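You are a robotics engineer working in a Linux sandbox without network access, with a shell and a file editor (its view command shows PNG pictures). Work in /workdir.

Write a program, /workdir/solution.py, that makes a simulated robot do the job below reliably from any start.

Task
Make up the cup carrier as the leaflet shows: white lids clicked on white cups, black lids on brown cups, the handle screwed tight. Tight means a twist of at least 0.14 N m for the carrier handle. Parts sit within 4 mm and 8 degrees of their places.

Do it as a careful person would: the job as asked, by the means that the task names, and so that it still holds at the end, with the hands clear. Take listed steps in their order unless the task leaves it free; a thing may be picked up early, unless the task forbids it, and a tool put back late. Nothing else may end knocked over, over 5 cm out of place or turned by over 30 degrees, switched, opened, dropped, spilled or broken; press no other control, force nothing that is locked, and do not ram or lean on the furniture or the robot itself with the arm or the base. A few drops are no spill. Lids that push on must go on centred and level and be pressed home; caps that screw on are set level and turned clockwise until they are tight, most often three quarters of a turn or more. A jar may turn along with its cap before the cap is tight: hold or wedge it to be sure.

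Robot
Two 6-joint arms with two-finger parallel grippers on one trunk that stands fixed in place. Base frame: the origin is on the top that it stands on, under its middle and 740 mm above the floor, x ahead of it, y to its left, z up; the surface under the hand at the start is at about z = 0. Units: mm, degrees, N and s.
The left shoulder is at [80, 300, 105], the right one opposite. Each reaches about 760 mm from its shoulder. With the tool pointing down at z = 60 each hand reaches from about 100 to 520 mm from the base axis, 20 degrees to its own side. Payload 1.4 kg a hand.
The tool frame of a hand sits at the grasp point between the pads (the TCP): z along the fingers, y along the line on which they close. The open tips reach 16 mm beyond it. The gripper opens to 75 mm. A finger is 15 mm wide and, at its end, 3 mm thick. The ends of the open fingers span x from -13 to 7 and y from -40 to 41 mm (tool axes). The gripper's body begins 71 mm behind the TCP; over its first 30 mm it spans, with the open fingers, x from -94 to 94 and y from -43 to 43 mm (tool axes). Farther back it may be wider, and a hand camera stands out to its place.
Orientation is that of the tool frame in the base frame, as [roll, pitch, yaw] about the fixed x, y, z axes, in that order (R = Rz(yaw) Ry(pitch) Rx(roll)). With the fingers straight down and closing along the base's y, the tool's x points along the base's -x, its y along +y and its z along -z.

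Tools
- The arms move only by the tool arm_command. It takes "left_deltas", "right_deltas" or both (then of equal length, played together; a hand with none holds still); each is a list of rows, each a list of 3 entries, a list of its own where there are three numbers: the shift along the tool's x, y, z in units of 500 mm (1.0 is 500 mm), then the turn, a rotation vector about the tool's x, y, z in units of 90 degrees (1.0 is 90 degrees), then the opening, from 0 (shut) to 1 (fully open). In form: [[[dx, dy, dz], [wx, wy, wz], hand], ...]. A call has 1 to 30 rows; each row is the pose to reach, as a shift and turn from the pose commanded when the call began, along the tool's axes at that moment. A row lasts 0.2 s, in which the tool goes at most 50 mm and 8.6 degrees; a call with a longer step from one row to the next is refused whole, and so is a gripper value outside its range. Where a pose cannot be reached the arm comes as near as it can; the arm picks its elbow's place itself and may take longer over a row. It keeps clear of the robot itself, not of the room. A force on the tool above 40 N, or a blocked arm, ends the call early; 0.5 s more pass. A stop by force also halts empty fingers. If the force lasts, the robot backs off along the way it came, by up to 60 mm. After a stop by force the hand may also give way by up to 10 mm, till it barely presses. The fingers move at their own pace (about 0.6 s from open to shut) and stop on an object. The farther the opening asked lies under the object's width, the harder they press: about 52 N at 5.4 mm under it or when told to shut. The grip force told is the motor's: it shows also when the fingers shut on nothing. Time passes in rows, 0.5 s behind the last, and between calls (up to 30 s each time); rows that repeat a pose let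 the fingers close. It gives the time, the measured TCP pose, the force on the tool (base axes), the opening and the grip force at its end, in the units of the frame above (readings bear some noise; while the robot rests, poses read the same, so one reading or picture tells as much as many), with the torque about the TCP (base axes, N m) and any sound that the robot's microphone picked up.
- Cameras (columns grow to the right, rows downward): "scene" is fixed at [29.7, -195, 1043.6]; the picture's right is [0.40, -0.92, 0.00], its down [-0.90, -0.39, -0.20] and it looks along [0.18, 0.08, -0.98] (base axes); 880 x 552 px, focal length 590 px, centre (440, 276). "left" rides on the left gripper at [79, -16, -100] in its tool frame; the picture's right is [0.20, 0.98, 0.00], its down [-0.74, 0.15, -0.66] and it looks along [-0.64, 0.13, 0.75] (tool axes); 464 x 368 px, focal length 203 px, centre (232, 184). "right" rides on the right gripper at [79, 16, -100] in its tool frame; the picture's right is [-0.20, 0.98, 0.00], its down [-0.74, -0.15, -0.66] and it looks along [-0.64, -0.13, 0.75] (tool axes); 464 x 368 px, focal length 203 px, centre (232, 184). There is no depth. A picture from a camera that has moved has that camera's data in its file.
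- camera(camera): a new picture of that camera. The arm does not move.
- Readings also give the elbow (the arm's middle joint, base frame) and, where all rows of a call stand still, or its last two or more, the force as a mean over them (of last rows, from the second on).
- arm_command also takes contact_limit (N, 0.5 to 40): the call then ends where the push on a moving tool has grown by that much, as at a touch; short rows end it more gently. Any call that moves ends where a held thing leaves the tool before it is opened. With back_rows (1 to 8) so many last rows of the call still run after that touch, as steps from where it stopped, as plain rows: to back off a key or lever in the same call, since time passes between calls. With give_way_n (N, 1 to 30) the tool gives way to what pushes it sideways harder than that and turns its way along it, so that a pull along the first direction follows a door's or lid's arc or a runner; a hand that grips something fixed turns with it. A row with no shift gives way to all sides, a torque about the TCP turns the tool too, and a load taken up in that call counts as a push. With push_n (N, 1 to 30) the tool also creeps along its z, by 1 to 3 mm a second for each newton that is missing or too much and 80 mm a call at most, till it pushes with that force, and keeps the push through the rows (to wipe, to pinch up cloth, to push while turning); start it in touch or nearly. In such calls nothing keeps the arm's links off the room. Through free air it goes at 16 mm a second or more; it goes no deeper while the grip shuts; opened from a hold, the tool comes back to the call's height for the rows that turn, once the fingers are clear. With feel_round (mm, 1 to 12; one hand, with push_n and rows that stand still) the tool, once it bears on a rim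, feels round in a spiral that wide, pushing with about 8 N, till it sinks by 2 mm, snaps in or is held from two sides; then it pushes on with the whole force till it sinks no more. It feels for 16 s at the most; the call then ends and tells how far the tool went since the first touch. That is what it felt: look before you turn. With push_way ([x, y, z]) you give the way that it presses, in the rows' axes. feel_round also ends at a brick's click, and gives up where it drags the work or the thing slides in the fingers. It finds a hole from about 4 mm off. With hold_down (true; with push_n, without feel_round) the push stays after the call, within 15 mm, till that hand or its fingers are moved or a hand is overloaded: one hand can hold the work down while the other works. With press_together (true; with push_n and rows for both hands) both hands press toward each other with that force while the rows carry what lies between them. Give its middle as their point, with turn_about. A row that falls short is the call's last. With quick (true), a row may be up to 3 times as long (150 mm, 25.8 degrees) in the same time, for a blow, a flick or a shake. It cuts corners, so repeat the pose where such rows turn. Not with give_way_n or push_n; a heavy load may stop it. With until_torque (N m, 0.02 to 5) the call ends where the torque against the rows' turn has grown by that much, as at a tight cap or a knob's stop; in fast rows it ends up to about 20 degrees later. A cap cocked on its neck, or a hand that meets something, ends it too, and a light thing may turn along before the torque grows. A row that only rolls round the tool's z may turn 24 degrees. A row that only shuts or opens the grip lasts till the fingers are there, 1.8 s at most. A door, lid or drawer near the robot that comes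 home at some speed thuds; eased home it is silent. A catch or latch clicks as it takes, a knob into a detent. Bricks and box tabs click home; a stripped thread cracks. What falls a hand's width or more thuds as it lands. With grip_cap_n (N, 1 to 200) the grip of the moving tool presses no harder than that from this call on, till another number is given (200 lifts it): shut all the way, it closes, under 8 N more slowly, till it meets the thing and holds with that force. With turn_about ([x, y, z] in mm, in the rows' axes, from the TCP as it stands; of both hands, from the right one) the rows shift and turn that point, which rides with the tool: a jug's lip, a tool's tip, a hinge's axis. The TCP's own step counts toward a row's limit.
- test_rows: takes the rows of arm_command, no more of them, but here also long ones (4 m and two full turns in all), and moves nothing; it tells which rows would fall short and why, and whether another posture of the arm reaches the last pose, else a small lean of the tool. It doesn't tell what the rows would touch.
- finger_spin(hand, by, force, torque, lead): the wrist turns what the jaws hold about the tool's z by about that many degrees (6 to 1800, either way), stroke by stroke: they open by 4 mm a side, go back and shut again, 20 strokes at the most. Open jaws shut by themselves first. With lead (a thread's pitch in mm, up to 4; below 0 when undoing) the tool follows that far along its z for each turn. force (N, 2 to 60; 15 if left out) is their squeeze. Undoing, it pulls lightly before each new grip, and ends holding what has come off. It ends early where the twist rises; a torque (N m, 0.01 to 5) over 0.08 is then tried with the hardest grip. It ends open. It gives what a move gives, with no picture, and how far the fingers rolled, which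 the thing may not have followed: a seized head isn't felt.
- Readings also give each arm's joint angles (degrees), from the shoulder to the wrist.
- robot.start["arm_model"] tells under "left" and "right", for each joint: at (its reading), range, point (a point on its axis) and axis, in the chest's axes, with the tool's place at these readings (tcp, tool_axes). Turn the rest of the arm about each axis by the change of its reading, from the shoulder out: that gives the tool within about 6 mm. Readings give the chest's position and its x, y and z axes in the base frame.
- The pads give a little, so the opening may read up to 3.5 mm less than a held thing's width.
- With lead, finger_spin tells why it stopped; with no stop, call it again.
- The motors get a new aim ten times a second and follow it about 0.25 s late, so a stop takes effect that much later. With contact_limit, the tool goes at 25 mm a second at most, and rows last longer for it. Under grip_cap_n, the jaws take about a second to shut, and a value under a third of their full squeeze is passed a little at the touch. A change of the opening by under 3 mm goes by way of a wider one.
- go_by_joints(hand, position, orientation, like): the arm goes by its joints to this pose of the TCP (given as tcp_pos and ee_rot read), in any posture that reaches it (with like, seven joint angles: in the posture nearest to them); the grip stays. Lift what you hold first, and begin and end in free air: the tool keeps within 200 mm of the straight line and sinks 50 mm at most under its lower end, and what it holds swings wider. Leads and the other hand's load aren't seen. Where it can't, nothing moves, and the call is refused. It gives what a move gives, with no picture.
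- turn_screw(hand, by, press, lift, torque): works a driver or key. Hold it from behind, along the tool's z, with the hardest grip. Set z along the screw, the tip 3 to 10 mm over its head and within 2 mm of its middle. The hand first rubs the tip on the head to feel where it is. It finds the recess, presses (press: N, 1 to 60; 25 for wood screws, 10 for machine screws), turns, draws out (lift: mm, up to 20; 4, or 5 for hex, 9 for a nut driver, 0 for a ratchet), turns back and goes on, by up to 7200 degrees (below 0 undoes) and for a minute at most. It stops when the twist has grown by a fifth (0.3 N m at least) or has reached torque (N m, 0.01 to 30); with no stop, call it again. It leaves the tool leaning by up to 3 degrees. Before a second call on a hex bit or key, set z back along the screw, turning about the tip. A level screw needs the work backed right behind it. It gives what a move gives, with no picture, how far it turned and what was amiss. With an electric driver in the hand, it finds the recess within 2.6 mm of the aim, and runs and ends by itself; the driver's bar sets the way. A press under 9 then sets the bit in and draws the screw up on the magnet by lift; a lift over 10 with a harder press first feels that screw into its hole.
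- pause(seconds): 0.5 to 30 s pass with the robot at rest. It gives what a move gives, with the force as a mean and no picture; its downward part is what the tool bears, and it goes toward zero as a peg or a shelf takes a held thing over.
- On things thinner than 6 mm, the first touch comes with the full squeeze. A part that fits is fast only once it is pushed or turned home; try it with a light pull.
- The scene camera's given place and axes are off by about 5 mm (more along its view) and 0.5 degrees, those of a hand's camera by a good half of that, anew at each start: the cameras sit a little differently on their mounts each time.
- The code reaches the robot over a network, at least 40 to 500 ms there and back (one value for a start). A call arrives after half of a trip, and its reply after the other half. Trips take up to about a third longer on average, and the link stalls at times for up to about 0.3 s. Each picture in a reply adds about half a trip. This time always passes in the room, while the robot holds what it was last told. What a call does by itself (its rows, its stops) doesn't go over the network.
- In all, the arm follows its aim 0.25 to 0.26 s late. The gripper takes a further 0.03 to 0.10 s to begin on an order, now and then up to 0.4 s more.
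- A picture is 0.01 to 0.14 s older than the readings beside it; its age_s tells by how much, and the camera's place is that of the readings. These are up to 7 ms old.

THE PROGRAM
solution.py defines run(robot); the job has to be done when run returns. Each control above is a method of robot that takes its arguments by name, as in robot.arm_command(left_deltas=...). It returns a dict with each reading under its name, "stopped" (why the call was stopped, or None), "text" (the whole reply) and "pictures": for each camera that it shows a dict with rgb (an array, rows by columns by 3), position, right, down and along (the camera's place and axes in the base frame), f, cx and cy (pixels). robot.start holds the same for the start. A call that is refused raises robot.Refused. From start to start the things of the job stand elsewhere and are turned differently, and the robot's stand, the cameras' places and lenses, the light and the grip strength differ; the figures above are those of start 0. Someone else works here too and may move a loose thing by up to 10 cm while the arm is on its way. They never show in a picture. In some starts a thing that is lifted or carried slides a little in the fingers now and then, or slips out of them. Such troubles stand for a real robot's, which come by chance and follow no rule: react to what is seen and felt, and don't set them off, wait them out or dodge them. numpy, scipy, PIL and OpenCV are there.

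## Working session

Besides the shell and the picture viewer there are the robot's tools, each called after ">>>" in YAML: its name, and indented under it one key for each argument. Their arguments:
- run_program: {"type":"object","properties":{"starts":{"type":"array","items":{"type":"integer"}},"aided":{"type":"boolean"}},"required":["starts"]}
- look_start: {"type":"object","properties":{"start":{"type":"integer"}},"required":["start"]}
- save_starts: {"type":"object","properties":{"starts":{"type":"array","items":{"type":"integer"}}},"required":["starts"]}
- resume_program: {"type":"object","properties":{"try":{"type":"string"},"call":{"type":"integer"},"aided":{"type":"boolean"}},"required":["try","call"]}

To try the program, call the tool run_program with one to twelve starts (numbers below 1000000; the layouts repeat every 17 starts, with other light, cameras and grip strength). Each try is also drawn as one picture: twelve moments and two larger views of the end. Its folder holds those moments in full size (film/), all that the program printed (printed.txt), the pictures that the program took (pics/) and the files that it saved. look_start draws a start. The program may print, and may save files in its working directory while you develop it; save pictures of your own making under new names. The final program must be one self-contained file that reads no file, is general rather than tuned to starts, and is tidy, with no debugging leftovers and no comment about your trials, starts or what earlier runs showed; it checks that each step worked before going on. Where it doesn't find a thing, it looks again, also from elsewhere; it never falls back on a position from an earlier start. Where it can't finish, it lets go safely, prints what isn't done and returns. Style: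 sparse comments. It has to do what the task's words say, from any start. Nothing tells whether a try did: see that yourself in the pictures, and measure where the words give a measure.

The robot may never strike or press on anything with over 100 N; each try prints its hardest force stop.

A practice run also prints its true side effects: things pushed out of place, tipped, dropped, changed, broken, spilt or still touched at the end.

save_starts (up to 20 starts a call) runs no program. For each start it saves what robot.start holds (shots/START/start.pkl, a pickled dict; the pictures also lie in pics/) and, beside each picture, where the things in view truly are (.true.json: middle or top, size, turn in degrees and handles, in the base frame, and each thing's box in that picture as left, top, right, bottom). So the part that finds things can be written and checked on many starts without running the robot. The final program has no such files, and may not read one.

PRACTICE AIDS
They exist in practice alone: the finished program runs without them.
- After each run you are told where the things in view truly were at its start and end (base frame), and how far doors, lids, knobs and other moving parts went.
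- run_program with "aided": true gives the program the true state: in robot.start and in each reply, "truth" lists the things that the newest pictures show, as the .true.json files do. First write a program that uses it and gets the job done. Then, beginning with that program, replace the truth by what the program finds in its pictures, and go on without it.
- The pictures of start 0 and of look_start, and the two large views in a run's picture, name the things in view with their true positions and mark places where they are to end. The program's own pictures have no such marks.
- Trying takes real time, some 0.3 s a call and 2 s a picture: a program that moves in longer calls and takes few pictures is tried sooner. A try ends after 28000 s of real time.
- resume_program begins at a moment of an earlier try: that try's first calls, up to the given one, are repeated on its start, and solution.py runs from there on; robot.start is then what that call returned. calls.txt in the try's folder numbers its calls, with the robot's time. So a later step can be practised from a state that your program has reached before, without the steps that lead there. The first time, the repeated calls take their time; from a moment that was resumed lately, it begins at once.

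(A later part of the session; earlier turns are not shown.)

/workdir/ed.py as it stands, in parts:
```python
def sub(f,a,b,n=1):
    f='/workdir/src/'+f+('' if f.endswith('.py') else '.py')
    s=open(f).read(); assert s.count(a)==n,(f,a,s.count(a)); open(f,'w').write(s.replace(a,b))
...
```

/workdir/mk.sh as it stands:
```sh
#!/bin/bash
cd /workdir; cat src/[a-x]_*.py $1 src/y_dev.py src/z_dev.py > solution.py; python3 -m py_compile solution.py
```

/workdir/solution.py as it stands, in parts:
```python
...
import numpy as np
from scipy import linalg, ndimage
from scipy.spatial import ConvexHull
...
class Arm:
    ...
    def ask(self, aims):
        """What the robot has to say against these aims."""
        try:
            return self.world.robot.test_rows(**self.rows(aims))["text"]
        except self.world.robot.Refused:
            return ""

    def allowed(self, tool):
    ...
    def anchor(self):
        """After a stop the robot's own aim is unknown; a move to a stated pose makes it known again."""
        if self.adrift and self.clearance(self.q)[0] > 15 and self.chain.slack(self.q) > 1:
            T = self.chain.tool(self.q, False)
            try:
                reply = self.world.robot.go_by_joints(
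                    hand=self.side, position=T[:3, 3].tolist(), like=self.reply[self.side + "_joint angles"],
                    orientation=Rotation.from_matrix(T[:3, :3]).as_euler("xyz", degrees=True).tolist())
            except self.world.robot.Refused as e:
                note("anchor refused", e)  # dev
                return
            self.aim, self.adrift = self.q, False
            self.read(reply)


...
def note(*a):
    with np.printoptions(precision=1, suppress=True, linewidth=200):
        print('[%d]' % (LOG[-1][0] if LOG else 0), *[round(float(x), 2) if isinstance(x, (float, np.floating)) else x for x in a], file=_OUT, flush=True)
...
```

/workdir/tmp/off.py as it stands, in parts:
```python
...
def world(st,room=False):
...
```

```bash
cd /workdir; sed -n 1,300p src/h_job.py
```

```text
# ---------------------------------------------------------------- looking about and handling

REST = np.array([0.0, -15, 97, 86, 0, 0])


class Worker:
    def __init__(self, robot):
        self.world = World(robot)
        self.main, self.helper = self.world.arms["right"], self.world.arms["left"]
        self.ready = False
        self.alarms = []

    @property
    def carrier(self):
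        return self.world.all(CARRIER)[0]

    def get_clear(self, arm):
        """Draws the hand back from the leaflet if it is beside it, then up."""
        hand = np.vstack(arm.balls(arm.q, arm.gap)[:2])[:, :3]
        if any(t.distance(hand).min() < 90 for t in self.world.fixed if t.shape is LEAFLET):
            out = (arm.pose[:3, 3] - arm.chain.foot) * [1, 1, 0]
            path = arm.straight(shifted(arm.pose, -unit(out) * np.clip(norm(out) - 180, 0, 110)))
            arm.follow(np.clip(path, arm.chain.low + 1, arm.chain.high - 1))
        if arm.pose[2, 3] < 160:
            arm.follow([arm.q - [0, 8, 0, 0, 0, 0]], 12)

    def get_ready(self):
        """Finds the table and the leaflet, parks the arms, and picks the one nearer to the carrier for the work."""
        world = self.world
        found = world.find_room(world.picture("scene"))
        for arm in world.arms.values():
            self.get_clear(arm)
            self.rest(arm)
        if not found:
            for arm in world.arms.values():
                self.rest(arm, 75)
            world.find_room(world.picture("scene"))
        if world.find_carrier(world.picture("scene")):
            self.main, self.helper = sorted(world.arms.values(), key=lambda a: norm(a.chain.foot - self.carrier.at))
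        self.ready = True

    def rest(self, arm, outward=0):
        for yaw in (outward, outward / 2, 0, -12, -24, -36):
            q = (REST - [yaw, 0, 0, 0, 0, 0]) * arm.chain.signs
            if arm.clearance(q)[0] > 25:
                if np.abs(q - arm.q).max() > 3:
                    arm.travel(q)
                return

    def make_room_for(self, arm):
        self.rest(*((self.helper, 0) if arm is self.main else (self.main, 75)))

    def sweep(self, arm, lean=0):
        """Pictures from the hand as it swings over the table."""
        views = []
        for k, yaw in enumerate(range(-85, 112, 28)):
            q = (REST + [yaw, 0, 0, -lean, 8 * (-1) ** k, 15 * (-1) ** (k // 2)]) * arm.chain.signs
            if arm.clearance(q)[0] > 25 and arm.route(q):
                arm.travel(q)
                views.append(self.world.look(arm.side))
        return views

    def take_stock(self):
        """Looks the whole table over, from more and more places, until every part is found."""
        world = self.world
        for thing in world.things:
            thing.credit = min(thing.credit, 0)
        views, world.searching = [], True
        for arm, lean in ((self.main, 0), (self.main, 18), (self.helper, 0)):
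            self.make_room_for(arm)
            self.rest(arm, 75 * (arm is self.main))
            views.append(world.look("scene"))
            if not world.all(CARRIER) or self.carrier.verdict != "seen":
                world.find_carrier(views[-1])
            views += self.sweep(arm, lean)
            if not world.all(CARRIER) or self.carrier.credit < 0:
                any(world.find_carrier(view) for view in views[::-1])
            for thing in [t for t in world.things if t.shape is not CARRIER and t.freedom is not HELD]:
                if thing.credit < (thing.parent is None and thing.shape is not BLOCK):
                    world.forget(thing)
            if world.all(CARRIER):
                self.find_parts(arm, views, lean > 0)
            if world.complete():
                break
        world.searching = False
        if not world.all(CARRIER):
            raise Stuck("the carrier is not to be seen")

    def find_parts(self, arm, views, insist):
        """Finds the lacking parts in these pictures, with a closer look from several sides where there is doubt."""
        world = self.world
        if not world.lacking():
            return
        finder = Finder(world, views)
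        doubtful = finder.discover()
        points = [t.middle for t in doubtful]
        for shape in set(world.lacking()) - {BLOCK} if insist else ():
            points += itertools.islice(finder.peaks(shape), 1)
        for point in points:
            views += self.circle_round(arm, point)
        for thing in doubtful:
            world.forget(thing)
        if points:
            Finder(world, views, doubtful).discover()

    def circle_round(self, arm, point):
        return [self.inspect(arm, point, turn, 10, max(90, 175 - point[2])) for turn in (-80, 0, 80)]

    def inspect(self, arm, point, turn=0.0, lean=10, distance=90):
        """Looks at a point from near by, turned by about so much from the arm's own direction."""
        options = np.array(list(itertools.product(range(-120, 121, 15), range(-10, 51, 10), (0, 25, 60))))
        tools = leaning(heading(point - arm.chain.foot) + options[:, 0], options[:, 1], (10, 0, distance), point)
        tools = shifted(tools, -options[:, 2:] * tools[:, :3, 2])
        score = arm.rate(tools, arm.gap, lift=-18) - np.abs(options - [turn, lean, 0]) @ [0.1, 0.1, 0.04]
        best = arm.choose(tools, score)
        if np.isfinite(score[best]):
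            arm.travel(arm.chain.solve(tools[best]))
        return self.world.look(arm.side)

    def calibrate(self, arm):
        if not arm.calibrated:
            for turn, lean, distance in ((90, 10, 120), (45, 30, 70), (0, 0, 80), (-45, 30, 110), (-90, 10, 80)):
                self.inspect(arm, self.carrier.middle, turn * arm.chain.signs[0], lean, distance)
            arm.calibrated = True

    def sight(self, arm, thing=None):
        """Looks from the hand; what it holds and what it makes for must be as expected."""
        checked = [t for t in (arm.held, thing) if t]
        self.world.look(arm.side, checked)
        for t in self.world.things:
            doubted = t.credit < -1 or t.verdict == "gone" or (t in checked and t.verdict == "missed")
            if doubted and (self.alarms.count(t.shape) < 3 or (t.verdict == "gone" and t is not arm.held)):
                self.alarms.append(t.shape)
                if t.parent is None and t.shape is not CARRIER:
                    self.world.forget(t)
                raise Setback(f"a {t.shape.name} is not where it was")

    def pick(self, plan):
        """Takes a thing up, unless a closer look shows that the plan doesn't suit."""
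        arm, thing, grip = plan.arm, plan.thing, plan.grip
        note("PICK", arm.side, thing.shape.name, self.world.colour(thing), thing.at, thing.lean, "w", grip.width, "lean", angle_between((thing.pose @ plan.hold)[:3, 2], -UP), plan.score)  # dev
        colour, planned = self.world.colour(thing), plan.grasp(0)
        self.calibrate(arm)
        arm.opening = grip.opening
        arm.travel(arm.chain.solve(plan.grasp(HOVER)))
        for height in (28, 6, 0):
            self.sight(arm, thing)
            room = arm.clearance(arm.chain.solve(plan.grasp(0)), grip.opening, (thing, TABLE))[0]
            if self.world.colour(thing) != colour or room < 0 or norm(turn_of(inv(planned) @ plan.grasp(0))) > 10:
                note("  REPLAN", room, turn_of(inv(planned) @ plan.grasp(0)))  # dev
                arm.glide(shifted(arm.pose, (28 - height) * UP))
                return
            if height:
                arm.glide(plan.grasp(height))
        arm.settle(plan.grasp(0))
        self.close_on(arm, thing, grip)
        arm.glide(shifted(arm.pose, HOVER * UP))
        self.sight(arm)
        note("  in hand", (thing.state @ plan.hold)[:3, 3], turn_of(thing.state @ plan.hold), arm.gap)  # dev

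    def close_on(self, arm, thing, grip):
        arm.grip(0, grip.force)
        note("  closed", arm.gap, arm.reply[arm.side + "_grasp_force"])  # dev
        if not arm.feels(grip.width):
            arm.grip(OPEN)
            if thing.parent is None:
                self.world.forget(thing)
            raise Setback(f"the fingers missed the {thing.shape.name}")
        across = arm.pose[:3, 1]
        centred = shifted(thing.pose, across * (across @ (arm.pose[:3, 3] - thing.middle)))
        self.world.put(thing, centred, arm, (1, 0.5, 1, 1.5, 2, 1.5))
        arm.held, arm.hold = thing, grip

    def bring(self, plan, last):
        """Takes the held thing to just over its place, correcting by sight on the way down."""
        arm, place = plan.arm, plan.place
        arm.travel(arm.chain.solve(plan.tool(place.lift)))
        for height in (0.7 * place.lift, last + 4):
            self.sight(arm, place.base)
            arm.glide(plan.tool(height))
        self.sight(arm, place.base)
        arm.settle(plan.tool(last), plan.thing.state[:3, 3])

    def release(self, arm, base):
        thing = arm.held
        arm.ease()
        arm.grip(arm.gap + 6, 5)
        arm.grip(arm.hold.width + 14)
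        if base:
            self.world.put(thing, thing.pose, base, (1, 1, 1, 1.5, 1.5, 1.5))
        else:
            self.world.put(thing, settled(thing), None, (4, 4, 0.15, 0.15, 0.15, 5))
        arm.held = None
        arm.rise(35)
        self.sight(arm, thing)

    def set_down(self, plan):
        if not plan.arm.held:
            self.pick(plan)
        if plan.arm.held:
            self.bring(plan, 3)
            plan.arm.glide(plan.tool(-0.5), free=False)
            self.release(plan.arm, plan.place.base)

    def lower_by_feel(self, arm):
        """Lowers the held thing onto a clear spot until it touches, however it lies in the fingers."""
        spot = next(self.free_spots(arm, arm.held), arm.pose[:3, 3] * [1, 1, 0])
        tool = leaning(heading(spot - arm.chain.foot), 25, (0, 0, 20), spot)
        arm.travel(arm.chain.solve(shifted(tool, 130 * UP)))
        arm.glide(tool, 5, free=False, contact_limit=4)
        arm.grip(OPEN, 10)
        self.world.forget(arm.held)
        arm.held = None
        arm.rise(60)

    def free_spots(self, arm, thing):
        """Clear spots on the table for a thing, well apart, those in easy reach first."""
        spots = np.c_[grid(20), np.full(len(grid(20)), 10)]
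        room = np.min([t.distance(spots) for t in self.world.things + self.world.fixed if t is not thing], axis=0)
        room = np.minimum(room, self.world.inside_table(spots[:, :2]) - 30)
        cost = 0.3 * norm(spots - thing.middle) - 3 * np.minimum(room, 110)
        cost += sum(np.abs(norm(spots - a.chain.foot) - 350) for a in (arm, self.main)) / 2
        cost[(room < 65) | (norm(spots - arm.chain.foot) > 520)] = np.inf
        while np.isfinite(cost.min()):
            yield spots[cost.argmin()] * [1, 1, 0]
            cost[norm(spots - spots[cost.argmin()]) < 70] = np.inf

    def ways_to_leave(self, thing, spot):
        """Ways to let a thing go at a spot, each with the pose in which it will then rest."""
        shape, out = thing.shape, heading(spot - self.main.chain.foot)
        if shape is not HANDLE or thing.lean < 45:
            yield Place(None, spot), pose(p=spot)
        if thing.lean < 45:
            return
        if shape.name == "lid":
            # The wrist can turn an upturned lid only part of the way over; it tips the rest as it is let go.
            for lean, side in itertools.product((56, 66), (1, -1)):
                yield Place(None, spot + (146 - lean) * UP, 10, SPINS @ pose(rot("y", side * lean))), pose(p=spot)
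            T = resting(shape, 180, 0)
            yield Place(None, spot + T[:3, 3], turns=SPINS @ pose(T[:3, :3])), shifted(T, spot)
            return
        for turn, side in itertools.product((90, -90, 60, -60, 120, -120, 180), (1,) if shape is HANDLE else (1, -1)):
            R = rot("z", out + turn + 90 - 90 * side) @ rot("y", side * 83)
            if shape is HANDLE:
                lying = resting(shape, 88, heading(thing.pose[:, 2]) + 90)[:3, 2]
                R = rot("z", out + turn - heading(lying)) @ aligning(thing.pose[:3, 2], lying) @ thing.pose[:3, :3]
            at = spot - R[:, 2] * [1, 1, 0] * shape.points[:, 2].max() / 2
            place = Place(None, at - (shape.points @ R[2]).min() * UP, turns=pose(R[None]))
            yield place, shifted(resting(shape, angle_between(R[:, 2], UP), out + turn + 90), at)

    def relay(self, arm, thing, goal=None):
        """Moves a thing to a clear spot from which the main arm can take it to its goal."""
        options = list(takes(arm, thing))
        for spot in itertools.islice(self.free_spots(arm, thing), 5 if options else 0):
            found = []
            for place, rests in self.ways_to_leave(thing, spot):
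                first = Plan(arm, thing, place, options=options)
                second = first and goal and Plan(self.main, thing, goal, rests)
                if first and (second or not goal):
                    first.score += second.score if goal else 0
                    found.append(first)
            if found:
                self.set_down(best_of(found))
                return True
        return False

    def ways_out(self, arm, thing):
        """Shifts over the table that leave a thing freer or in easier reach, the best first."""
        points = apply(thing.pose, thing.shape.body)
        ways = np.vstack([0 * UP] + [circle(length, n=24) for length in (40, 60, 80)])
        swept = points + (ways[:, None] * np.array([[0.25], [0.5], [0.75], [1.25], [1]]))[:, :, None]
        room = np.array([t.distance(swept).min(-1) for t in self.world.things + self.world.fixed if t is not thing]
                        + [self.world.inside_table(swept[..., :2]).min(-1)])
        free = (room.min(-1) >= np.minimum(room[:, :1, 0] - 0.5, 12)).all(0)
        worth = 0.3 * np.minimum(room[..., -1].min(0), 45) - 0.03 * norm(ways)
        worth -= np.maximum(np.abs(norm(thing.middle + ways - arm.chain.foot) - 380) - 160, 0)
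        return [ways[k] for k in np.argsort(-worth) if free[k] and worth[k] > worth[0]]

    def shove(self, arm, thing):
        """Pushes what can't be grasped where it lies with the shut fingertips; a far lid is hooked over its edge."""
        points = apply(thing.pose, thing.shape.body)
        out = thing.middle - arm.chain.foot
        far = thing.shape.name == "lid" and norm(out) > 560
        leans, rolls = np.array(list(itertools.product(range(40, 80, 3) if far else range(-20, 45, 8), range(-105, 106, 15)))).T
        R = rot("z", heading(out)) @ rot("y", 180 - leans) @ rot("z", rolls)
        tips = np.vstack(both_fingers(FINGER_TIP[:4], 0)) @ np.swapaxes(R, 1, 2)
        height = points[:, 2].max() if far else points[:, 2].min() + np.ptp(points[:, 2]) / 3 + 2
        central = pose(R, np.r_[thing.middle[:2], height] - tips[range(len(R)), tips[..., 2].argmin(1)])
        hooks = ((31, 26, 0) if thing.lean < 90 else [0]) if far else [None]
        for hook, way in itertools.product(hooks, self.ways_out(arm, thing)):
            behind = ((thing.middle - points) @ unit(way)).max() + 12
            tools = shifted(central, -(hook if far else behind) * unit(way))
            stroke = way + 8 * unit(way) * (not far)
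            score = arm.rate(tools, 0, (thing,), 30) - np.abs(leans) / 3
            with self.world.without(thing):
                score += sum(arm.rate(shifted(tools, share * stroke), 0, lift=30) for share in (0.5, 1))
            best = arm.choose(tools, score)
            if np.isfinite(score[best]):
```

```bash
cd /workdir; sed -n 301,600p src/h_job.py; cat src/y_dev.py src/z_dev.py
```

```text
                touch = shifted(tools[best], -thing.middle)
                note("DRAG", thing.shape.name, thing.at, way, hook, leans[best], rolls[best])  # dev
                arm.grip(0, 15)
                arm.travel(arm.chain.solve(shifted(touch, thing.middle + 30 * UP)))
                for above in (12, 4):
                    self.sight(arm, thing)
                    arm.settle(shifted(touch, thing.middle + above * UP), within=1.5)
                for share in (0, 1):
                    arm.glide(shifted(touch, thing.middle - 2 * UP + share * stroke), 5, free=False, push=1.5 * far)
                self.world.put(thing, shifted(settled(thing), way), None, (12, 12, 0.15, 0.15, 0.15, 15))
                arm.rise(40 if far else 70)
                arm.grip(OPEN)
                self.sight(arm, thing)
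                note("  dragged to", thing.at)  # dev
                return True
        return False


# ---------------------------------------------------------------- the job

LID_SEAT = CUP_HEIGHT - 5
THREAD_START = STUD_TOP - 6
TIGHT = 0.22
MAX_STEPS = 150
MAX_SETBACKS = 18


class Job(Worker):
    def __init__(self, robot):
        super().__init__(robot)
        self.cleared = []
        self.snug = False
        self.twists = []

    def places(self):
        """Each place to fill, in the leaflet's order, with the kind and colour of part that belongs there."""
        wells = [(Place(self.carrier, at + CARRIER_FLOOR * UP, 45), "cup", colour)
                 for at, colour in sorted(WELLS, key=lambda well: well[1] != "white")]
        rims = [(Place(self.occupant(place), LID_SEAT * UP, 40), "lid", "white" if colour == "white" else "black")
                for place, _, colour in wells]
        return wells + rims + [(Place(self.carrier, THREAD_START * UP, 36), "handle", "brown")]

    def occupant(self, place):
        return next((t for t in self.world.things if place.base and t.parent is place.base
                     and norm(t.state[:2, 3] - place.spot[:2]) < 15), None)

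    def open_places(self):
        return [entry for entry in self.places() if not getattr(self.occupant(entry[0]), "fitted", False)]

    def stray(self):
        """The topmost loose thing that lies on the carrier."""
        return max((t for t in self.world.things if t.parent is None and t.shape not in (CARRIER, BLOCK)
                    and self.carrier.distance(np.r_[t.middle[:2], 10]) < 0), key=lambda t: t.middle[2], default=None)

    def adopt(self):
        """Looks closely at loose parts that are found sitting in their places."""
        for k in range(len(self.places())):
            place, name, colour = self.places()[k]
            for thing in self.parts(name, colour):
                if place.base and thing.parent is None and thing.lean < 10 and norm(thing.at - place.at) < 9:
                    self.world.put(thing, thing.pose, place.base, (2, 2, 4, 2, 2, 2))
                    self.circle_round(self.main, thing.middle)
                    if name != "handle":
                        self.confirm(self.main, thing, place)

    def parts(self, name, colour):
        return [t for t in self.world.things if (t.shape.name, self.world.colour(t)) == (name, colour) and not t.fitted]

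    def confirm(self, arm, thing, place):
        """Counts a part as fitted if it is seen level and in its place."""
        within = 3.3 if thing.shape is CUP else 1.2
        for turn in (None, 0, 50, -50):
            if turn is not None:
                self.inspect(arm, thing.middle, turn)
            if thing.verdict == "seen" and thing.lean < 1.6 * within and norm(thing.at - place.at) < within:
                note("  fitted", thing.at - place.at, thing.lean); truth(self.world, thing)  # dev
                thing.fitted = True
                break
        return thing.fitted

    def step(self):
        """Picks up or fits the next part, or moves something so that it can be fitted."""
        place, name, colour = self.open_places()[0]
        there = self.occupant(place)
        if there and name == "handle":
            return self.tighten(self.main, there)
        there = self.stray() or there
        parts = [t for t in self.parts(name, colour) if there in (None, t)]
        if not parts and not there:
            raise Stuck(f"a {name} is missing")
        for arm in sorted((self.main, self.helper), key=lambda a: not a.held):
            self.make_room_for(arm)
            plan = best_of(Plan(arm, t, place) for t in parts if arm.held in (None, t) and not self.covering(t))
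            if plan and arm.held:
                return {"cup": self.seat_cup, "lid": self.click_lid, "handle": self.set_handle}[name](plan)
            if plan:
                return self.pick(plan)
            if arm.held or there:
                if self.relay(arm, arm.held or there):
                    return None
            elif any(self.make_way(arm, t, place) for t in parts):
                return None
        raise Stuck(f"there is no way to take the {name}")

    def covering(self, thing):
        """What lies on a thing."""
        above = apply(thing.pose, thing.shape.points[::2]) + 5 * UP
        return [t for t in self.world.things if t is not thing and t.parent is None and thing.parent is None
                and t.lean > 10 and t.middle[2] > thing.middle[2] and t.distance(above).min() < 2]

    def make_way(self, arm, thing, place):
        """Brings a part within reach, or else clears away what is in the way."""
        if self.covering(thing):
            return any(self.clear_away(arm, t) for t in self.covering(thing))
        if self.relay(arm, thing, place):
            return True
        near = sorted((t for t in self.world.things if t is not thing and not t.fitted
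                       and t.shape not in (CARRIER, BLOCK) and self.cleared.count(t) < 2
                       and min(norm((t.middle - at)[:2]) for at in (thing.middle, place.at)) < 150),
                      key=lambda t: norm(t.at - thing.at) - 2 * t.middle[2])
        for other in near:
            with self.world.without(other):
                helps = Plan(arm, thing, place)
            if helps and self.clear_away(arm, other):
                return True
        if thing.lean > 10 and thing not in self.cleared and self.clear_away(arm, thing):
            return True
        return self.shove(arm, thing) or any(self.clear_away(arm, t) for t in near if t not in self.cleared)

    def clear_away(self, arm, thing):
        self.cleared.append(thing)
        goal = self.places()[-1][0] if thing.shape is HANDLE else Place(self.carrier, 90 * UP, 10)
        return self.relay(arm, thing, goal) or (thing.lean > 10 and self.relay(arm, thing))

    def seat_cup(self, plan):
        self.set_down(plan)
        self.check(plan)

    def click_lid(self, plan):
        arm, lid = plan.arm, plan.thing
        self.bring(plan, 7)
        arm.heard = ""
        for push in (0, 4, 8, 13):
            if arm.glide(plan.tool(0), 4, free=False, push=push) or (push and arm.heard):
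                break
        lid.fitted = ("snap" in arm.heard or "click" in arm.heard) and norm(lid.at - plan.place.at) < 8
        note("  clicked", lid.fitted, lid.at - plan.place.at, push)  # dev
        self.release(arm, plan.place.base)
        self.check(plan)

    def check(self, plan):
        if not plan.thing.fitted and not self.confirm(plan.arm, plan.thing, plan.place):
            self.world.forget(plan.thing)
            raise Setback(f"the {plan.thing.shape.name} does not sit right")

    def set_handle(self, plan):
        arm, handle = plan.arm, plan.thing
        self.bring(plan, 8)
        for aside in [0 * UP, 0 * UP, *circle(1.8, n=6)]:
            arm.settle(shifted(plan.tool(8), aside), handle.state[:3, 3], 0.6)
            arm.glide(shifted(plan.tool(-1), aside), 4, free=False)
            self.sight(arm, self.carrier)
            note("  on stud", handle.at - plan.place.at, handle.lean, arm.force)  # dev
            if (handle.at - plan.place.at)[2] < 2.5 and norm((handle.at - plan.place.at)[:2]) < 3:
                self.twists = []
                return self.stroke(arm, handle, 4)
            arm.glide(plan.tool(11))
        raise Setback("the handle does not go onto its stud")

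    def stroke(self, arm, handle, push):
        """Turns the held handle clockwise as far as the wrist goes, pressing the carrier down to keep it in place."""
        start, axis = arm.pose, self.carrier.at
        angles = np.linspace(0, 180, 28)
        end = angles[arm.farthest(about(axis, rot("z", -angles)) @ start, (handle, self.carrier), 1.6 * push)]
        arm.follow([arm.q], free=False, push=push)
        angle = twist = 0
        while angle < end and twist < TIGHT:
            snug = twist > 0.06 or (self.snug and angle < 15)
            angle = min(end, angle + (3 if snug else 14))
            if arm.glide(about(axis, rot("z", -angle)) @ start, 20, free=False, push=1.6 * push if snug else push):
                break
            self.twists.append(arm.torque[2])
            idle = np.percentile(self.twists, 40) if len(self.twists) > 12 else 0.08
            twist = arm.twist(1 if arm.torque[2] - idle < 0.06 else 4) - idle
        self.snug = twist > 0.05
        note("  stroke", angle, twist, (np.array(self.twists[-8:]) * 1000).astype(int), arm.force, handle.at - self.carrier.at)  # dev
        arm.ease()
        arm.grip(OPEN)
        arm.held = None
        upright = pose(rot("z", heading(handle.pose[:, 0])), axis + (THREAD_START - 1.5) * UP)
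        self.world.put(handle, upright, self.carrier, (0.3, 0.3, 1.2, 0.5, 0.5, 6))
        self.world.belief.loosen(self.carrier, (1, 1, 0, 0, 0, 3))
        if twist >= TIGHT:
            handle.fitted = True
            arm.rise(30)
        self.sight(arm, handle)

    def tighten(self, arm, handle):
        """Takes a new grip on the handle, as far anticlockwise as the wrist goes, and turns it on."""
        self.make_room_for(arm)
        facing = heading(self.carrier.at - arm.chain.foot)
        first = facing + 135 - (facing + 135 - heading(handle.pose[:, 0])) % 90
        options = []
        for lean in range(0, 46, 5):
            score = arm.rate(leaning(first - np.arange(0, 300, 10), lean, BAR_PAD, handle.middle), OPEN, (handle,))
            for k in (0, 9):
                length = np.argmin(np.r_[np.isfinite(score[k:k + 19]), False])
                options.append((length - abs(lean - 10) / 10, first - 10 * k, lean))
        length, azimuth, lean = max(options)
        if length < 2:
            raise Setback("the handle cannot be turned from here")
        if norm(apply(arm.pose, BAR_PAD) - handle.middle) < 15:
            now = facing + wrap(heading(arm.pose[:, 1]) - 90 - facing), np.degrees(np.arcsin(-arm.pose[2, 0]))
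            path = arm.chain.solve(leaning(*np.linspace(now, (azimuth, lean), 30).T, BAR_PAD, handle.middle))
            if arm.chain.slack(path).min() < 0 or arm.clearance(path, OPEN, (handle,)).min() < 2:
                arm.rise(30)
                return self.rest(arm)
            arm.follow(path)
        else:
            arm.opening = OPEN
            arm.travel(arm.chain.solve(leaning(azimuth, lean, BAR_PAD, handle.middle)) - [0, 9, 0, 0, 0, 0])
            self.sight(arm, handle)
            arm.follow([arm.chain.solve(leaning(azimuth, lean, BAR_PAD, handle.middle))], 12)
        self.sight(arm, handle)
        azimuth += wrap(heading(handle.pose[:, 0]) - azimuth, 90)
        arm.settle(leaning(azimuth, lean, BAR_PAD, np.r_[self.carrier.at[:2], handle.middle[2]]))
        width = 20 if abs(wrap(heading(handle.pose[:, 0]) - azimuth, 180)) < 45 else 56
        self.close_on(arm, handle, Grip(inv(handle.pose) @ arm.pose, width, 200))
        return self.stroke(arm, handle, 10)

    def recover(self):
        """Frees the hands and finds out how things stand."""
        self.world.searching = True
        for arm in self.world.arms.values():
            if arm.held:
                arm.grip(0, arm.hold.force)
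                if not arm.feels(arm.hold.width):
                    self.world.forget(arm.held)
                    arm.held = None
                    arm.grip(OPEN, 10)
            for _ in range(4):
                if arm.clearance(arm.q)[0] < 20 and arm.pose[2, 3] < 190:
                    arm.rise(40)
        self.take_stock()
        self.adopt()

    def do(self):
        setbacks, troubled = 0, True
        for _ in range(MAX_STEPS):
            try:
                if not self.ready:
                    self.get_ready()
                if troubled:
                    self.recover()
                    troubled = False
                if not self.open_places():
                    self.rest(self.main, -heading(self.carrier.at - self.main.chain.foot) * self.main.chain.signs[0])
                    return self.sight(self.main, self.carrier)
                snap(self, 'step')  # dev
                self.step()
            except (Setback, self.world.robot.Refused) as setback:
                print("Looking again:", setback)
                note("SETBACK", setback, [(t.shape.name, t.verdict, t.credit) for t in self.world.things if t.verdict in ("gone", "missed")])  # dev
                snap(self, 'back')  # dev
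                setbacks, troubled = setbacks + (4 if isinstance(setback, Stuck) else 1), True
                if setbacks > MAX_SETBACKS:
                    break
        return None

    def withdraw(self):
        """Puts down what is still held and takes the hands clear."""
        for arm in (self.main, self.helper):
            with suppress(Setback, self.world.robot.Refused):
                if arm.held:
                    self.relay(arm, arm.held)
            with suppress(Setback, self.world.robot.Refused):
                if arm.held:
                    self.lower_by_feel(arm)
            with suppress(Setback, self.world.robot.Refused):
                self.rest(arm)

    def left_over(self):
        if not self.world.all(CARRIER):
            return ["everything, as the carrier was not found"]
        return [f"{colour} {name}" for _, name, colour in self.open_places()]


def run(robot):
    job = Job(robot)
    job.do()
    job.withdraw()
    print("Not done: " + ", ".join(job.left_over()) if job.left_over() else "The carrier is made up.")


VERBOSE = False
SAVE = True
def extra(reply):
    for k, v in reply.items():
        if k in ('t', 'text', 'truth', 'pictures') or k.startswith('chest') or 'allow a turn' in k: continue
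        if k.split('_', 1)[-1] in ('tcp_pos', 'ee_rot', 'force', 'mean force', 'torque', 'opening', 'grasp_force', 'joint angles', 'elbow'): continue
        if v: note('  !!', k, ':', v)
def overlay(world, view, k=2):
    im = cv2.resize(view.rgb.astype(np.uint8), None, fx=k, fy=k, interpolation=cv2.INTER_CUBIC)
    for t in world.things + getattr(view, 'also', []):
        pts = world.visible(view, t)[0]
        col = {'seen': (255, 0, 255), 'hidden': (0, 120, 255)}.get(t.verdict, (255, 0, 0))
        for u in view.project(apply(t.pose, pts))[::2]:
            x, y = np.round((u + .5) * k - 1).astype(int); im[y:y+2, x:x+2] = col
    return im
def draw(world, view):
    if SAVE:
        view.n = getattr(view, 'n', LOG[-1][0])
        cv2.imwrite('ov%04d.jpg' % view.n, overlay(world, view, 2 if view.size[0] < 500 else 1)[..., ::-1], [cv2.IMWRITE_JPEG_QUALITY, 92])
def truth(world, *things):
    tr = next((o['truth'] for _, n, _, o in LOG[::-1] if o.get('truth') and n == 'camera'), None)
    car = next((t for _, n, _, o in LOG[::-1] for t in (o.get('truth') or []) if t['name'] == 'cup carrier'), None)
    if not tr or not car: return
    off = np.r_[np.array(car['centre'][:2]) - world.all(CARRIER)[0].at[:2], 0]
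    for th in things:
        c = apply(th.pose, [0, 0, {'handle': 55, 'cup': 28.5, 'lid': 8.5}.get(th.shape.name, 10)]) + off
        t = min(tr, key=lambda x: norm(np.array(x['centre']) - c) + 999 * (th.shape.name not in x['name']))
        note('   truth', t['name'], t['centre'], 'mine-true', c - t['centre'], {k: v for k, v in t.items() if k not in ('name', 'centre', 'size', 'box', 'boxes')})
def snap(job, tag):
    names = {id(v): k for k, v in globals().items() if isinstance(v, Shape) or (isinstance(v, type) and v.__module__ == Shape.__module__)}
    names[id(job.world.robot)] = 'robot'
    class P(_pk.Pickler):
        def persistent_id(s, o): return names.get(id(o))
    if SAVE: P(open('%s%04d.pkl' % (tag, LOG[-1][0]), 'wb')).dump(job)


import pickle as _pk, time as _tm, traceback as _tb
_run = run
LOG = []
_OUT = open('notes.txt', 'w')
class _Rec:
    def __init__(s, r):
        s._r = r; s.Refused = r.Refused; s.start = r.start; s.n = 0
        s._log('start', {}, r.start)
    def _log(s, name, kw, out):
        o = {k: v for k, v in out.items() if k != 'pictures'}
        o['pictures'] = {c: {k: v for k, v in p.items() if k != 'rgb'} for c, p in out.get('pictures', {}).items()}
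        LOG.append((s.n, name, kw, o))
    def __getattr__(s, name):
        f = getattr(s._r, name)
        def g(**kw):
            s.n += 1
            out = f(**kw)
            s._log(name, kw, out)
            return out
        return g
def note(*a):
    with np.printoptions(precision=1, suppress=True, linewidth=200):
        print('[%d]' % (LOG[-1][0] if LOG else 0), *[round(float(x), 2) if isinstance(x, (float, np.floating)) else x for x in a], file=_OUT, flush=True)
def keep(name, **kw):
    LOG.append((LOG[-1][0] if LOG else 0, 'keep:' + name, _pk.loads(_pk.dumps(kw)), {}))
def run(robot):
    t0 = _tm.process_time()
    try:
        _run(_Rec(robot))
    finally:
        print('cpu', round(_tm.process_time() - t0))
        _pk.dump(LOG, open('log.pkl', 'wb'))
```

```bash
cd /workdir; cat > fin.sh <<'EOF'
#!/bin/bash
cd /workdir; cat src/[a-x]_*.py | grep -v '# dev$' > solution.py; python3 -m py_compile solution.py
python3 -m pyflakes solution.py 2>&1 | head -20
awk 'length > 120 {print FILENAME": "FNR": "length}' solution.py
EOF
chmod +x fin.sh
python3 - <<'EOF'
from ed import *
sub('a_geom', 'from scipy import linalg, ndimage', 'from scipy import linalg')
sub('f_arm', '''            except self.world.robot.Refused as e:
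                note("anchor refused", e)  # dev
''', '''            except self.world.robot.Refused:
                note("anchor refused")  # dev
''')
EOF
grep -n ndimage src/*.py; ./fin.sh; wc solution.py; cat ed.py nt.sh; ls runs | tail -12
```

```text
python3.13: No module named pyflakes
solution.py: 268: 121
solution.py: 271: 130
solution.py: 925: 124
solution.py: 949: 122
solution.py: 1038: 124
solution.py: 1284: 122
solution.py: 1288: 122
solution.py: 1762: 128
  2059  11929 100891 solution.py
def sub(f,a,b,n=1):
    f='/workdir/src/'+f+('' if f.endswith('.py') else '.py')
    s=open(f).read(); assert s.count(a)==n,(f,a,s.count(a)); open(f,'w').write(s.replace(a,b))
def between(f,a,b,new):
    """replace from the start of a up to (not including) b; b=None: to the end"""
    f='/workdir/src/'+f+'.py'; s=open(f).read(); assert s.count(a)==1,(a,s.count(a)); i=s.index(a); j=len(s) if b is None else s.index(b,i+1)
    open(f,'w').write(s[:i]+new+s[j:])
#!/bin/bash
# nt.sh RUN START [pattern]
f=$(printf "/workdir/runs/%03d_start%s/notes.txt" $1 $2); echo "== $1 $2"; grep -E "${3:-PICK|SETBACK|forget|DRAG|REPLAN|ACCID|!! (stopped :|.*reach|heard : [^s])|stud|refused}" $f | cut -c1-${W:-170}
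021_start2
021_start7
021_start8
021_start9
022_start1
023_start0
024_start2
025_start10
025_start12
025_start14
025_start15
025_start7
```

```bash
cd /workdir; ./mk.sh; cp -r src old/src_026
```

```text
(no output)
```

>>> run_program:
  starts: [20,21,24,45]
  aided: true

```text
start 20: the program ran to its end; ended at 1055 s after 601 calls; force stops 0; side effects: none; picture: runs/026_start20/film.png
truly, at the start (base frame, mm): cup carrier middle [472.0, -232.0, 24.0], turned -39.0 degrees; tasting cup middle [376.0, -112.0, 29.0], turned -37.0 degrees; tasting cup middle [274.0, -96.0, 29.0], turned 94.0 degrees; tasting cup middle [281.0, 49.0, 29.0], turned 6.0 degrees; tasting cup middle [125.0, -26.0, 29.0], turned 159.0 degrees; sip lid middle [249.0, -429.0, 9.0], turned 146.0 degrees; sip lid middle [680.0, -574.0, 9.0], turned -43.0 degrees; sip lid middle [599.0, -370.0, 9.0], turned 100.0 degrees; sip lid middle [266.0, -285.0, 9.0], turned 107.0 degrees; carrier handle middle [641.0, -339.0, 55.0], turned -145.0 degrees; leaflet middle [562.0, 16.0, 133.0], turned -43.0 degrees
truly, at the end (base frame, mm): cup carrier middle [478.0, -236.0, 24.0], turned -41.0 degrees; tasting cup middle [537.0, -231.0, 35.0], turned -73.0 degrees; tasting cup middle [476.0, -177.0, 35.0], turned 41.0 degrees; tasting cup middle [421.0, -239.0, 35.0], turned -38.0 degrees; tasting cup middle [483.0, -292.0, 35.0], turned 124.0 degrees; sip lid middle [421.0, -239.0, 67.0], turned -170.0 degrees; sip lid middle [483.0, -292.0, 67.0], turned -29.0 degrees; sip lid middle [537.0, -231.0, 67.0], turned 65.0 degrees; sip lid middle [476.0, -177.0, 67.0], turned 143.0 degrees; carrier handle middle [478.0, -236.0, 94.0], turned -152.0 degrees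; leaflet middle [562.0, 16.0, 133.0], turned -43.0 degrees
Looking again: a cup is not where it was
The carrier is made up.
cpu 66

start 21: the program ran to its end; ended at 1296 s after 696 calls; force stops 0; side effects: none; picture: runs/026_start21/film.png
truly, at the start (base frame, mm): cup carrier middle [340.0, -162.0, 24.0], turned -144.0 degrees; tasting cup middle [228.0, -320.0, 29.0], turned 11.0 degrees; tasting cup middle [294.0, 67.0, 29.0], turned -9.0 degrees; tasting cup middle [210.0, 117.0, 29.0], turned 95.0 degrees; tasting cup middle [133.0, -99.0, 29.0], turned -81.0 degrees; sip lid middle [473.0, -248.0, 9.0], turned -162.0 degrees; sip lid middle [754.0, -467.0, 9.0], turned -129.0 degrees; sip lid middle [525.0, -396.0, 9.0], turned 168.0 degrees; sip lid middle [281.0, -396.0, 9.0], turned 154.0 degrees; carrier handle middle [696.0, -303.0, 55.0], turned -58.0 degrees; peg block middle [662.0, -327.0, 13.0], turned -37.0 degrees; leaflet middle [523.0, 57.0, 133.0], turned -45.0 degrees
truly, at the end (base frame, mm): cup carrier middle [350.0, -156.0, 24.0], turned -152.0 degrees; tasting cup middle [368.0, -101.0, 35.0], turned 77.0 degrees; tasting cup middle [295.0, -138.0, 35.0], turned 9.0 degrees; tasting cup middle [332.0, -212.0, 35.0], turned 27.0 degrees; tasting cup middle [406.0, -172.0, 35.0], turned -156.0 degrees; sip lid middle [332.0, -212.0, 67.0], turned -172.0 degrees; sip lid middle [295.0, -138.0, 67.0], turned -132.0 degrees; sip lid middle [368.0, -101.0, 67.0], turned -117.0 degrees; sip lid middle [406.0, -172.0, 67.0], turned 145.0 degrees; carrier handle middle [350.0, -156.0, 94.0], turned 127.0 degrees; leaflet middle [523.0, 57.0, 133.0], turned -45.0 degrees
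Looking again: something is in the right hand's way
Looking again: the right arm stopped: stopped in row 9 (right hand): the held thing left the tool; the commanded pose is now the measured one
Looking again: a handle is not where it was
The carrier is made up.
cpu 115

start 24: the program ran to its end; ended at 981 s after 790 calls; force stops 0; side effects: none; picture: runs/026_start24/film.png
truly, at the start (base frame, mm): cup carrier middle [383.0, 150.0, 24.0], turned 86.0 degrees; tasting cup middle [152.0, 169.0, 29.0], turned 31.0 degrees; tasting cup middle [530.0, 250.0, 29.0], turned -40.0 degrees; tasting cup middle [695.0, 264.0, 29.0], turned -98.0 degrees; tasting cup middle [373.0, 399.0, 29.0], turned 163.0 degrees; sip lid middle [31.0, 136.0, 9.0], turned 133.0 degrees; sip lid middle [243.0, 34.0, 9.0], turned -170.0 degrees; sip lid middle [53.0, -130.0, 9.0], turned -177.0 degrees; sip lid middle [232.0, -104.0, 9.0], turned -54.0 degrees; carrier handle middle [142.0, -20.0, 55.0], turned 24.0 degrees; leaflet middle [535.0, -65.0, 133.0], turned -132.0 degrees; peg block middle [113.0, -50.0, 13.0], turned -119.0 degrees
truly, at the end (base frame, mm): cup carrier middle [384.0, 150.0, 24.0], turned 85.0 degrees; tasting cup middle [348.0, 194.0, 35.0], turned 16.0 degrees; tasting cup middle [339.0, 114.0, 35.0], turned -79.0 degrees; tasting cup middle [421.0, 107.0, 35.0], turned -40.0 degrees; tasting cup middle [429.0, 188.0, 35.0], turned 100.0 degrees; sip lid middle [421.0, 107.0, 67.0], turned 150.0 degrees; sip lid middle [339.0, 114.0, 67.0], turned -163.0 degrees; sip lid middle [348.0, 194.0, 67.0], turned -110.0 degrees; sip lid middle [429.0, 188.0, 67.0], turned -8.0 degrees; carrier handle middle [384.0, 150.0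, 94.0], turned 74.0 degrees; peg block middle [113.0, -50.0, 13.0], turned -119.0 degrees; leaflet middle [535.0, -65.0, 133.0], turned -132.0 degrees
The carrier is made up.
cpu 61

start 45: the program ran to its end; ended at 1129 s after 565 calls; force stops 0; side effects: none; picture: runs/026_start45/film.png
truly, at the start (base frame, mm): cup carrier middle [323.0, -219.0, 24.0], turned -44.0 degrees; tasting cup middle [148.0, -188.0, 29.0], turned -177.0 degrees; tasting cup middle [428.0, -123.0, 29.0], turned 133.0 degrees; tasting cup middle [183.0, -80.0, 29.0], turned -40.0 degrees; tasting cup middle [266.0, 72.0, 29.0], turned 61.0 degrees; sip lid middle [551.0, -251.0, 9.0], turned 55.0 degrees; sip lid middle [420.0, -345.0, 9.0], turned -7.0 degrees; sip lid middle [428.0, -464.0, 9.0], turned -175.0 degrees; sip lid middle [489.0, -313.0, 9.0], turned -47.0 degrees; carrier handle middle [412.0, -356.0, 22.0], turned 9.0 degrees; peg block middle [583.0, -463.0, 13.0], turned -45.0 degrees; leaflet middle [586.0, -36.0, 133.0], turned -52.0 degrees
truly, at the end (base frame, mm): cup carrier middle [327.0, -220.0, 24.0], turned -49.0 degrees; tasting cup middle [386.0, -224.0, 35.0], turned 179.0 degrees; tasting cup middle [324.0, -278.0, 35.0], turned 92.0 degrees; tasting cup middle [271.0, -217.0, 35.0], turned -78.0 degrees; tasting cup middle [332.0, -162.0, 35.0], turned -2.0 degrees; sip lid middle [386.0, -224.0, 67.0], turned 29.0 degrees; sip lid middle [324.0, -278.0, 67.0], turned -28.0 degrees; sip lid middle [271.0, -217.0, 67.0], turned -122.0 degrees; sip lid middle [332.0, -162.0, 67.0], turned -66.0 degrees; carrier handle middle [327.0, -220.0, 94.0], turned -65.0 degrees; peg block middle [583.0, -463.0, 13.0],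 turned -45.0 degrees; leaflet middle [586.0, -36.0, 133.0], turned -52.0 degrees
The carrier is made up.
cpu 92
```

View /workdir/runs/026_start21/film.png

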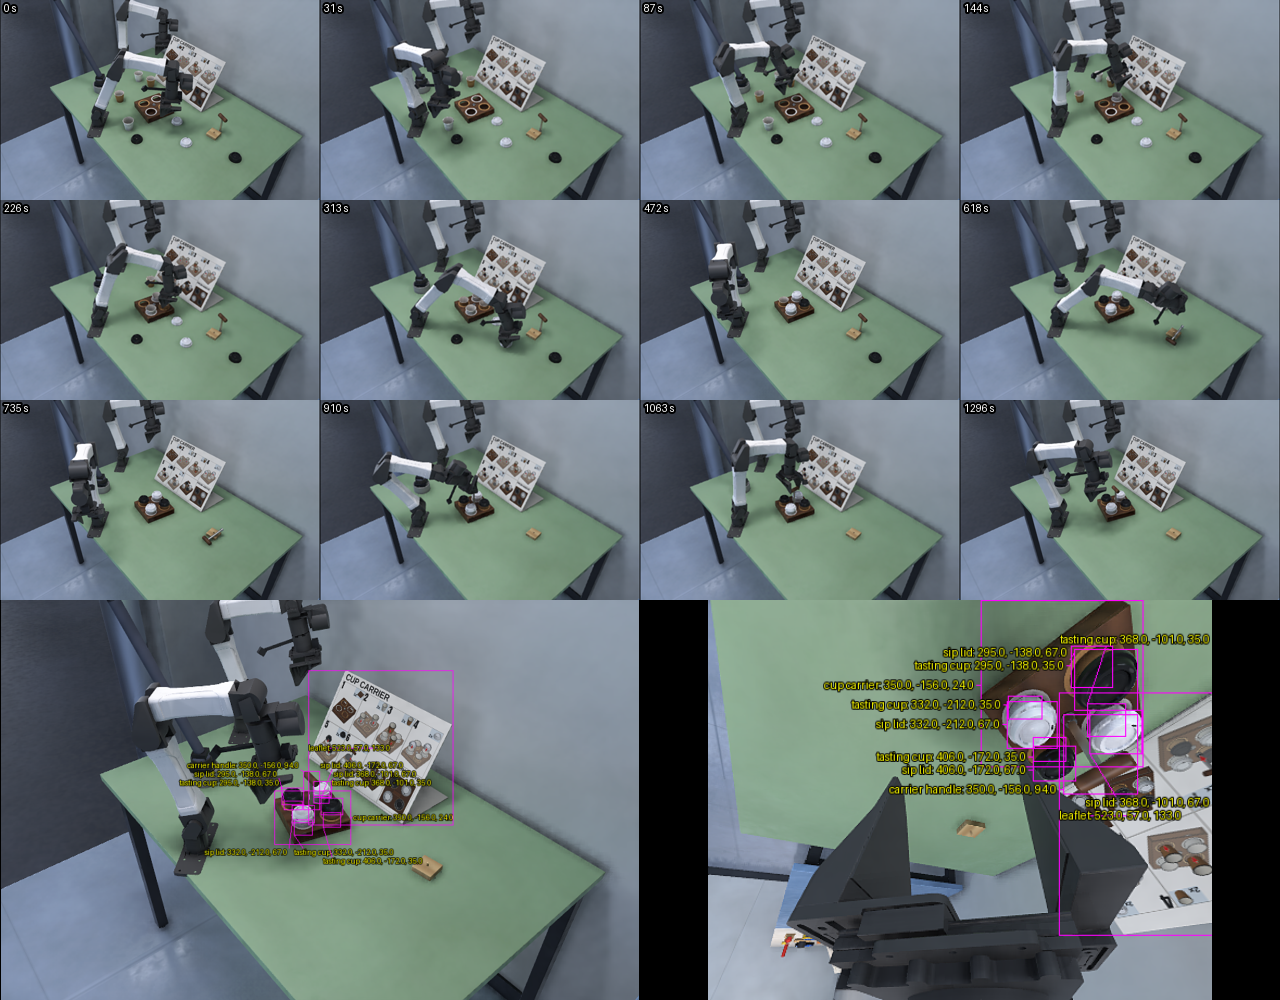

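```bash
cd /workdir; ./nt.sh 26 20; ./nt.sh 26 21; ls runs/026_start21/film
```

```text
== 26 20
[23] PICK right cup white [278.2  50.4   0. ] 0.01 w 54.0 lean 25.01 -5.46
[49] SETBACK a cup is not where it was []
[80] PICK right cup white [342.2 -40.6   0. ] 0.0 w 54.0 lean 20.0 -6.19
[111] PICK right cup tan [271.2 -94.3   0. ] 0.06 w 54.0 lean 15.05 -7.39
[140] PICK right cup tan [122.1 -25.5  -0. ] 0.06 w 54.0 lean 10.06 -9.8
[170] PICK right lid white [ 246.7 -428.7   -0. ] 0.03 w 60 lean 10.02 -6.8
[195] PICK right lid white [ 596.6 -368.5   -0.1] 0.2 w 60 lean 40.14 -15.09
[230] PICK right lid black [ 264.2 -283.8   -0. ] 0.02 w 60 lean 19.98 -8.16
[264] DRAG lid [ 678.2 -572.9   -0. ] [-69.3  40.    0. ] 31 61 45
[284] PICK right lid black [ 618.3 -542.1   -0. ] 0.01 w 60 lean 40.01 -11.52
[313] PICK right handle brown [ 639.3 -337.9   -0.1] 0.07 w 20 lean 54.98 -10.74
[343]   on stud [2.6 0.4 4. ] 0.52 [-0.6 -0.3  2.4]
[349]   on stud [ 0.6  0.3 -0.5] 0.15 [0.  0.4 1.3]
== 26 21
[27] PICK right cup white [ 225.9 -316.6    0.1] 0.06 w 54.0 lean 10.04 -6.13
[72] PICK right cup white [207.2 121.3  -0.1] 0.02 w 54.0 lean 20.0 -6.92
[101] PICK right cup tan [130.7 -95.1  -0.1] 0.09 w 54.0 lean 10.09 -7.54
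[133] PICK right cup tan [292.1  71.6  -0.1] 0.03 w 54.0 lean 20.03 -8.24
[166] PICK right lid white [ 523.7 -392.1    0. ] 0.03 w 60 lean 19.99 -7.91
[202] PICK right lid white [ 471.1 -244.7    0.1] 0.09 w 60 lean 9.96 -9.01
[234] PICK right lid black [ 279.1 -392.6   -0.2] 0.06 w 60 lean 9.95 -7.13
[264] DRAG lid [ 751.5 -462.6   -0.1] [-77.3  20.7   0. ] 31 64 75
[272] SETBACK something is in the right hand's way []
[290] DRAG lid [ 751.5 -462.7   -0.1] [-77.3  20.7   0. ] 31 64 75
[311] PICK right lid black [ 678.7 -442.8    0. ] 0.02 w 60 lean 45.02 -16.1
[346] PICK right handle brown [ 693.9 -299.8    0. ] 0.04 w 56 lean 65.03 -13.9
[359]   !! stopped : stopped in row 9 (right hand): the held thing left the tool; the commanded pose is now the measured one
[359] SETBACK the right arm stopped: stopped in row 9 (right hand): the held thing left the tool; the commanded pose is now the measured one []
[386] DRAG handle [ 703.  -305.6   50. ] [-77.3  20.7   0. ] None 44 60
[398] SETBACK a handle is not where it was []
[431] PICK right handle brown [ 703.  -318.    37.4] 106.35 w 56 lean 41.39 -34.37
[461] PICK right handle brown [ 437.6 -339.5    7. ] 88.04 w 56 lean 28.04 -15.46
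[497]   on stud [-0.5 -0.4 -0. ] 0.38 [-0.2  0.3  1.2]
00_0s.png
01_31s.png
02_87s.png
03_144s.png
04_226s.png
05_313s.png
06_472s.png
07_618s.png
08_735s.png
09_910s.png
10_1063s.png
11_1296s.png
```

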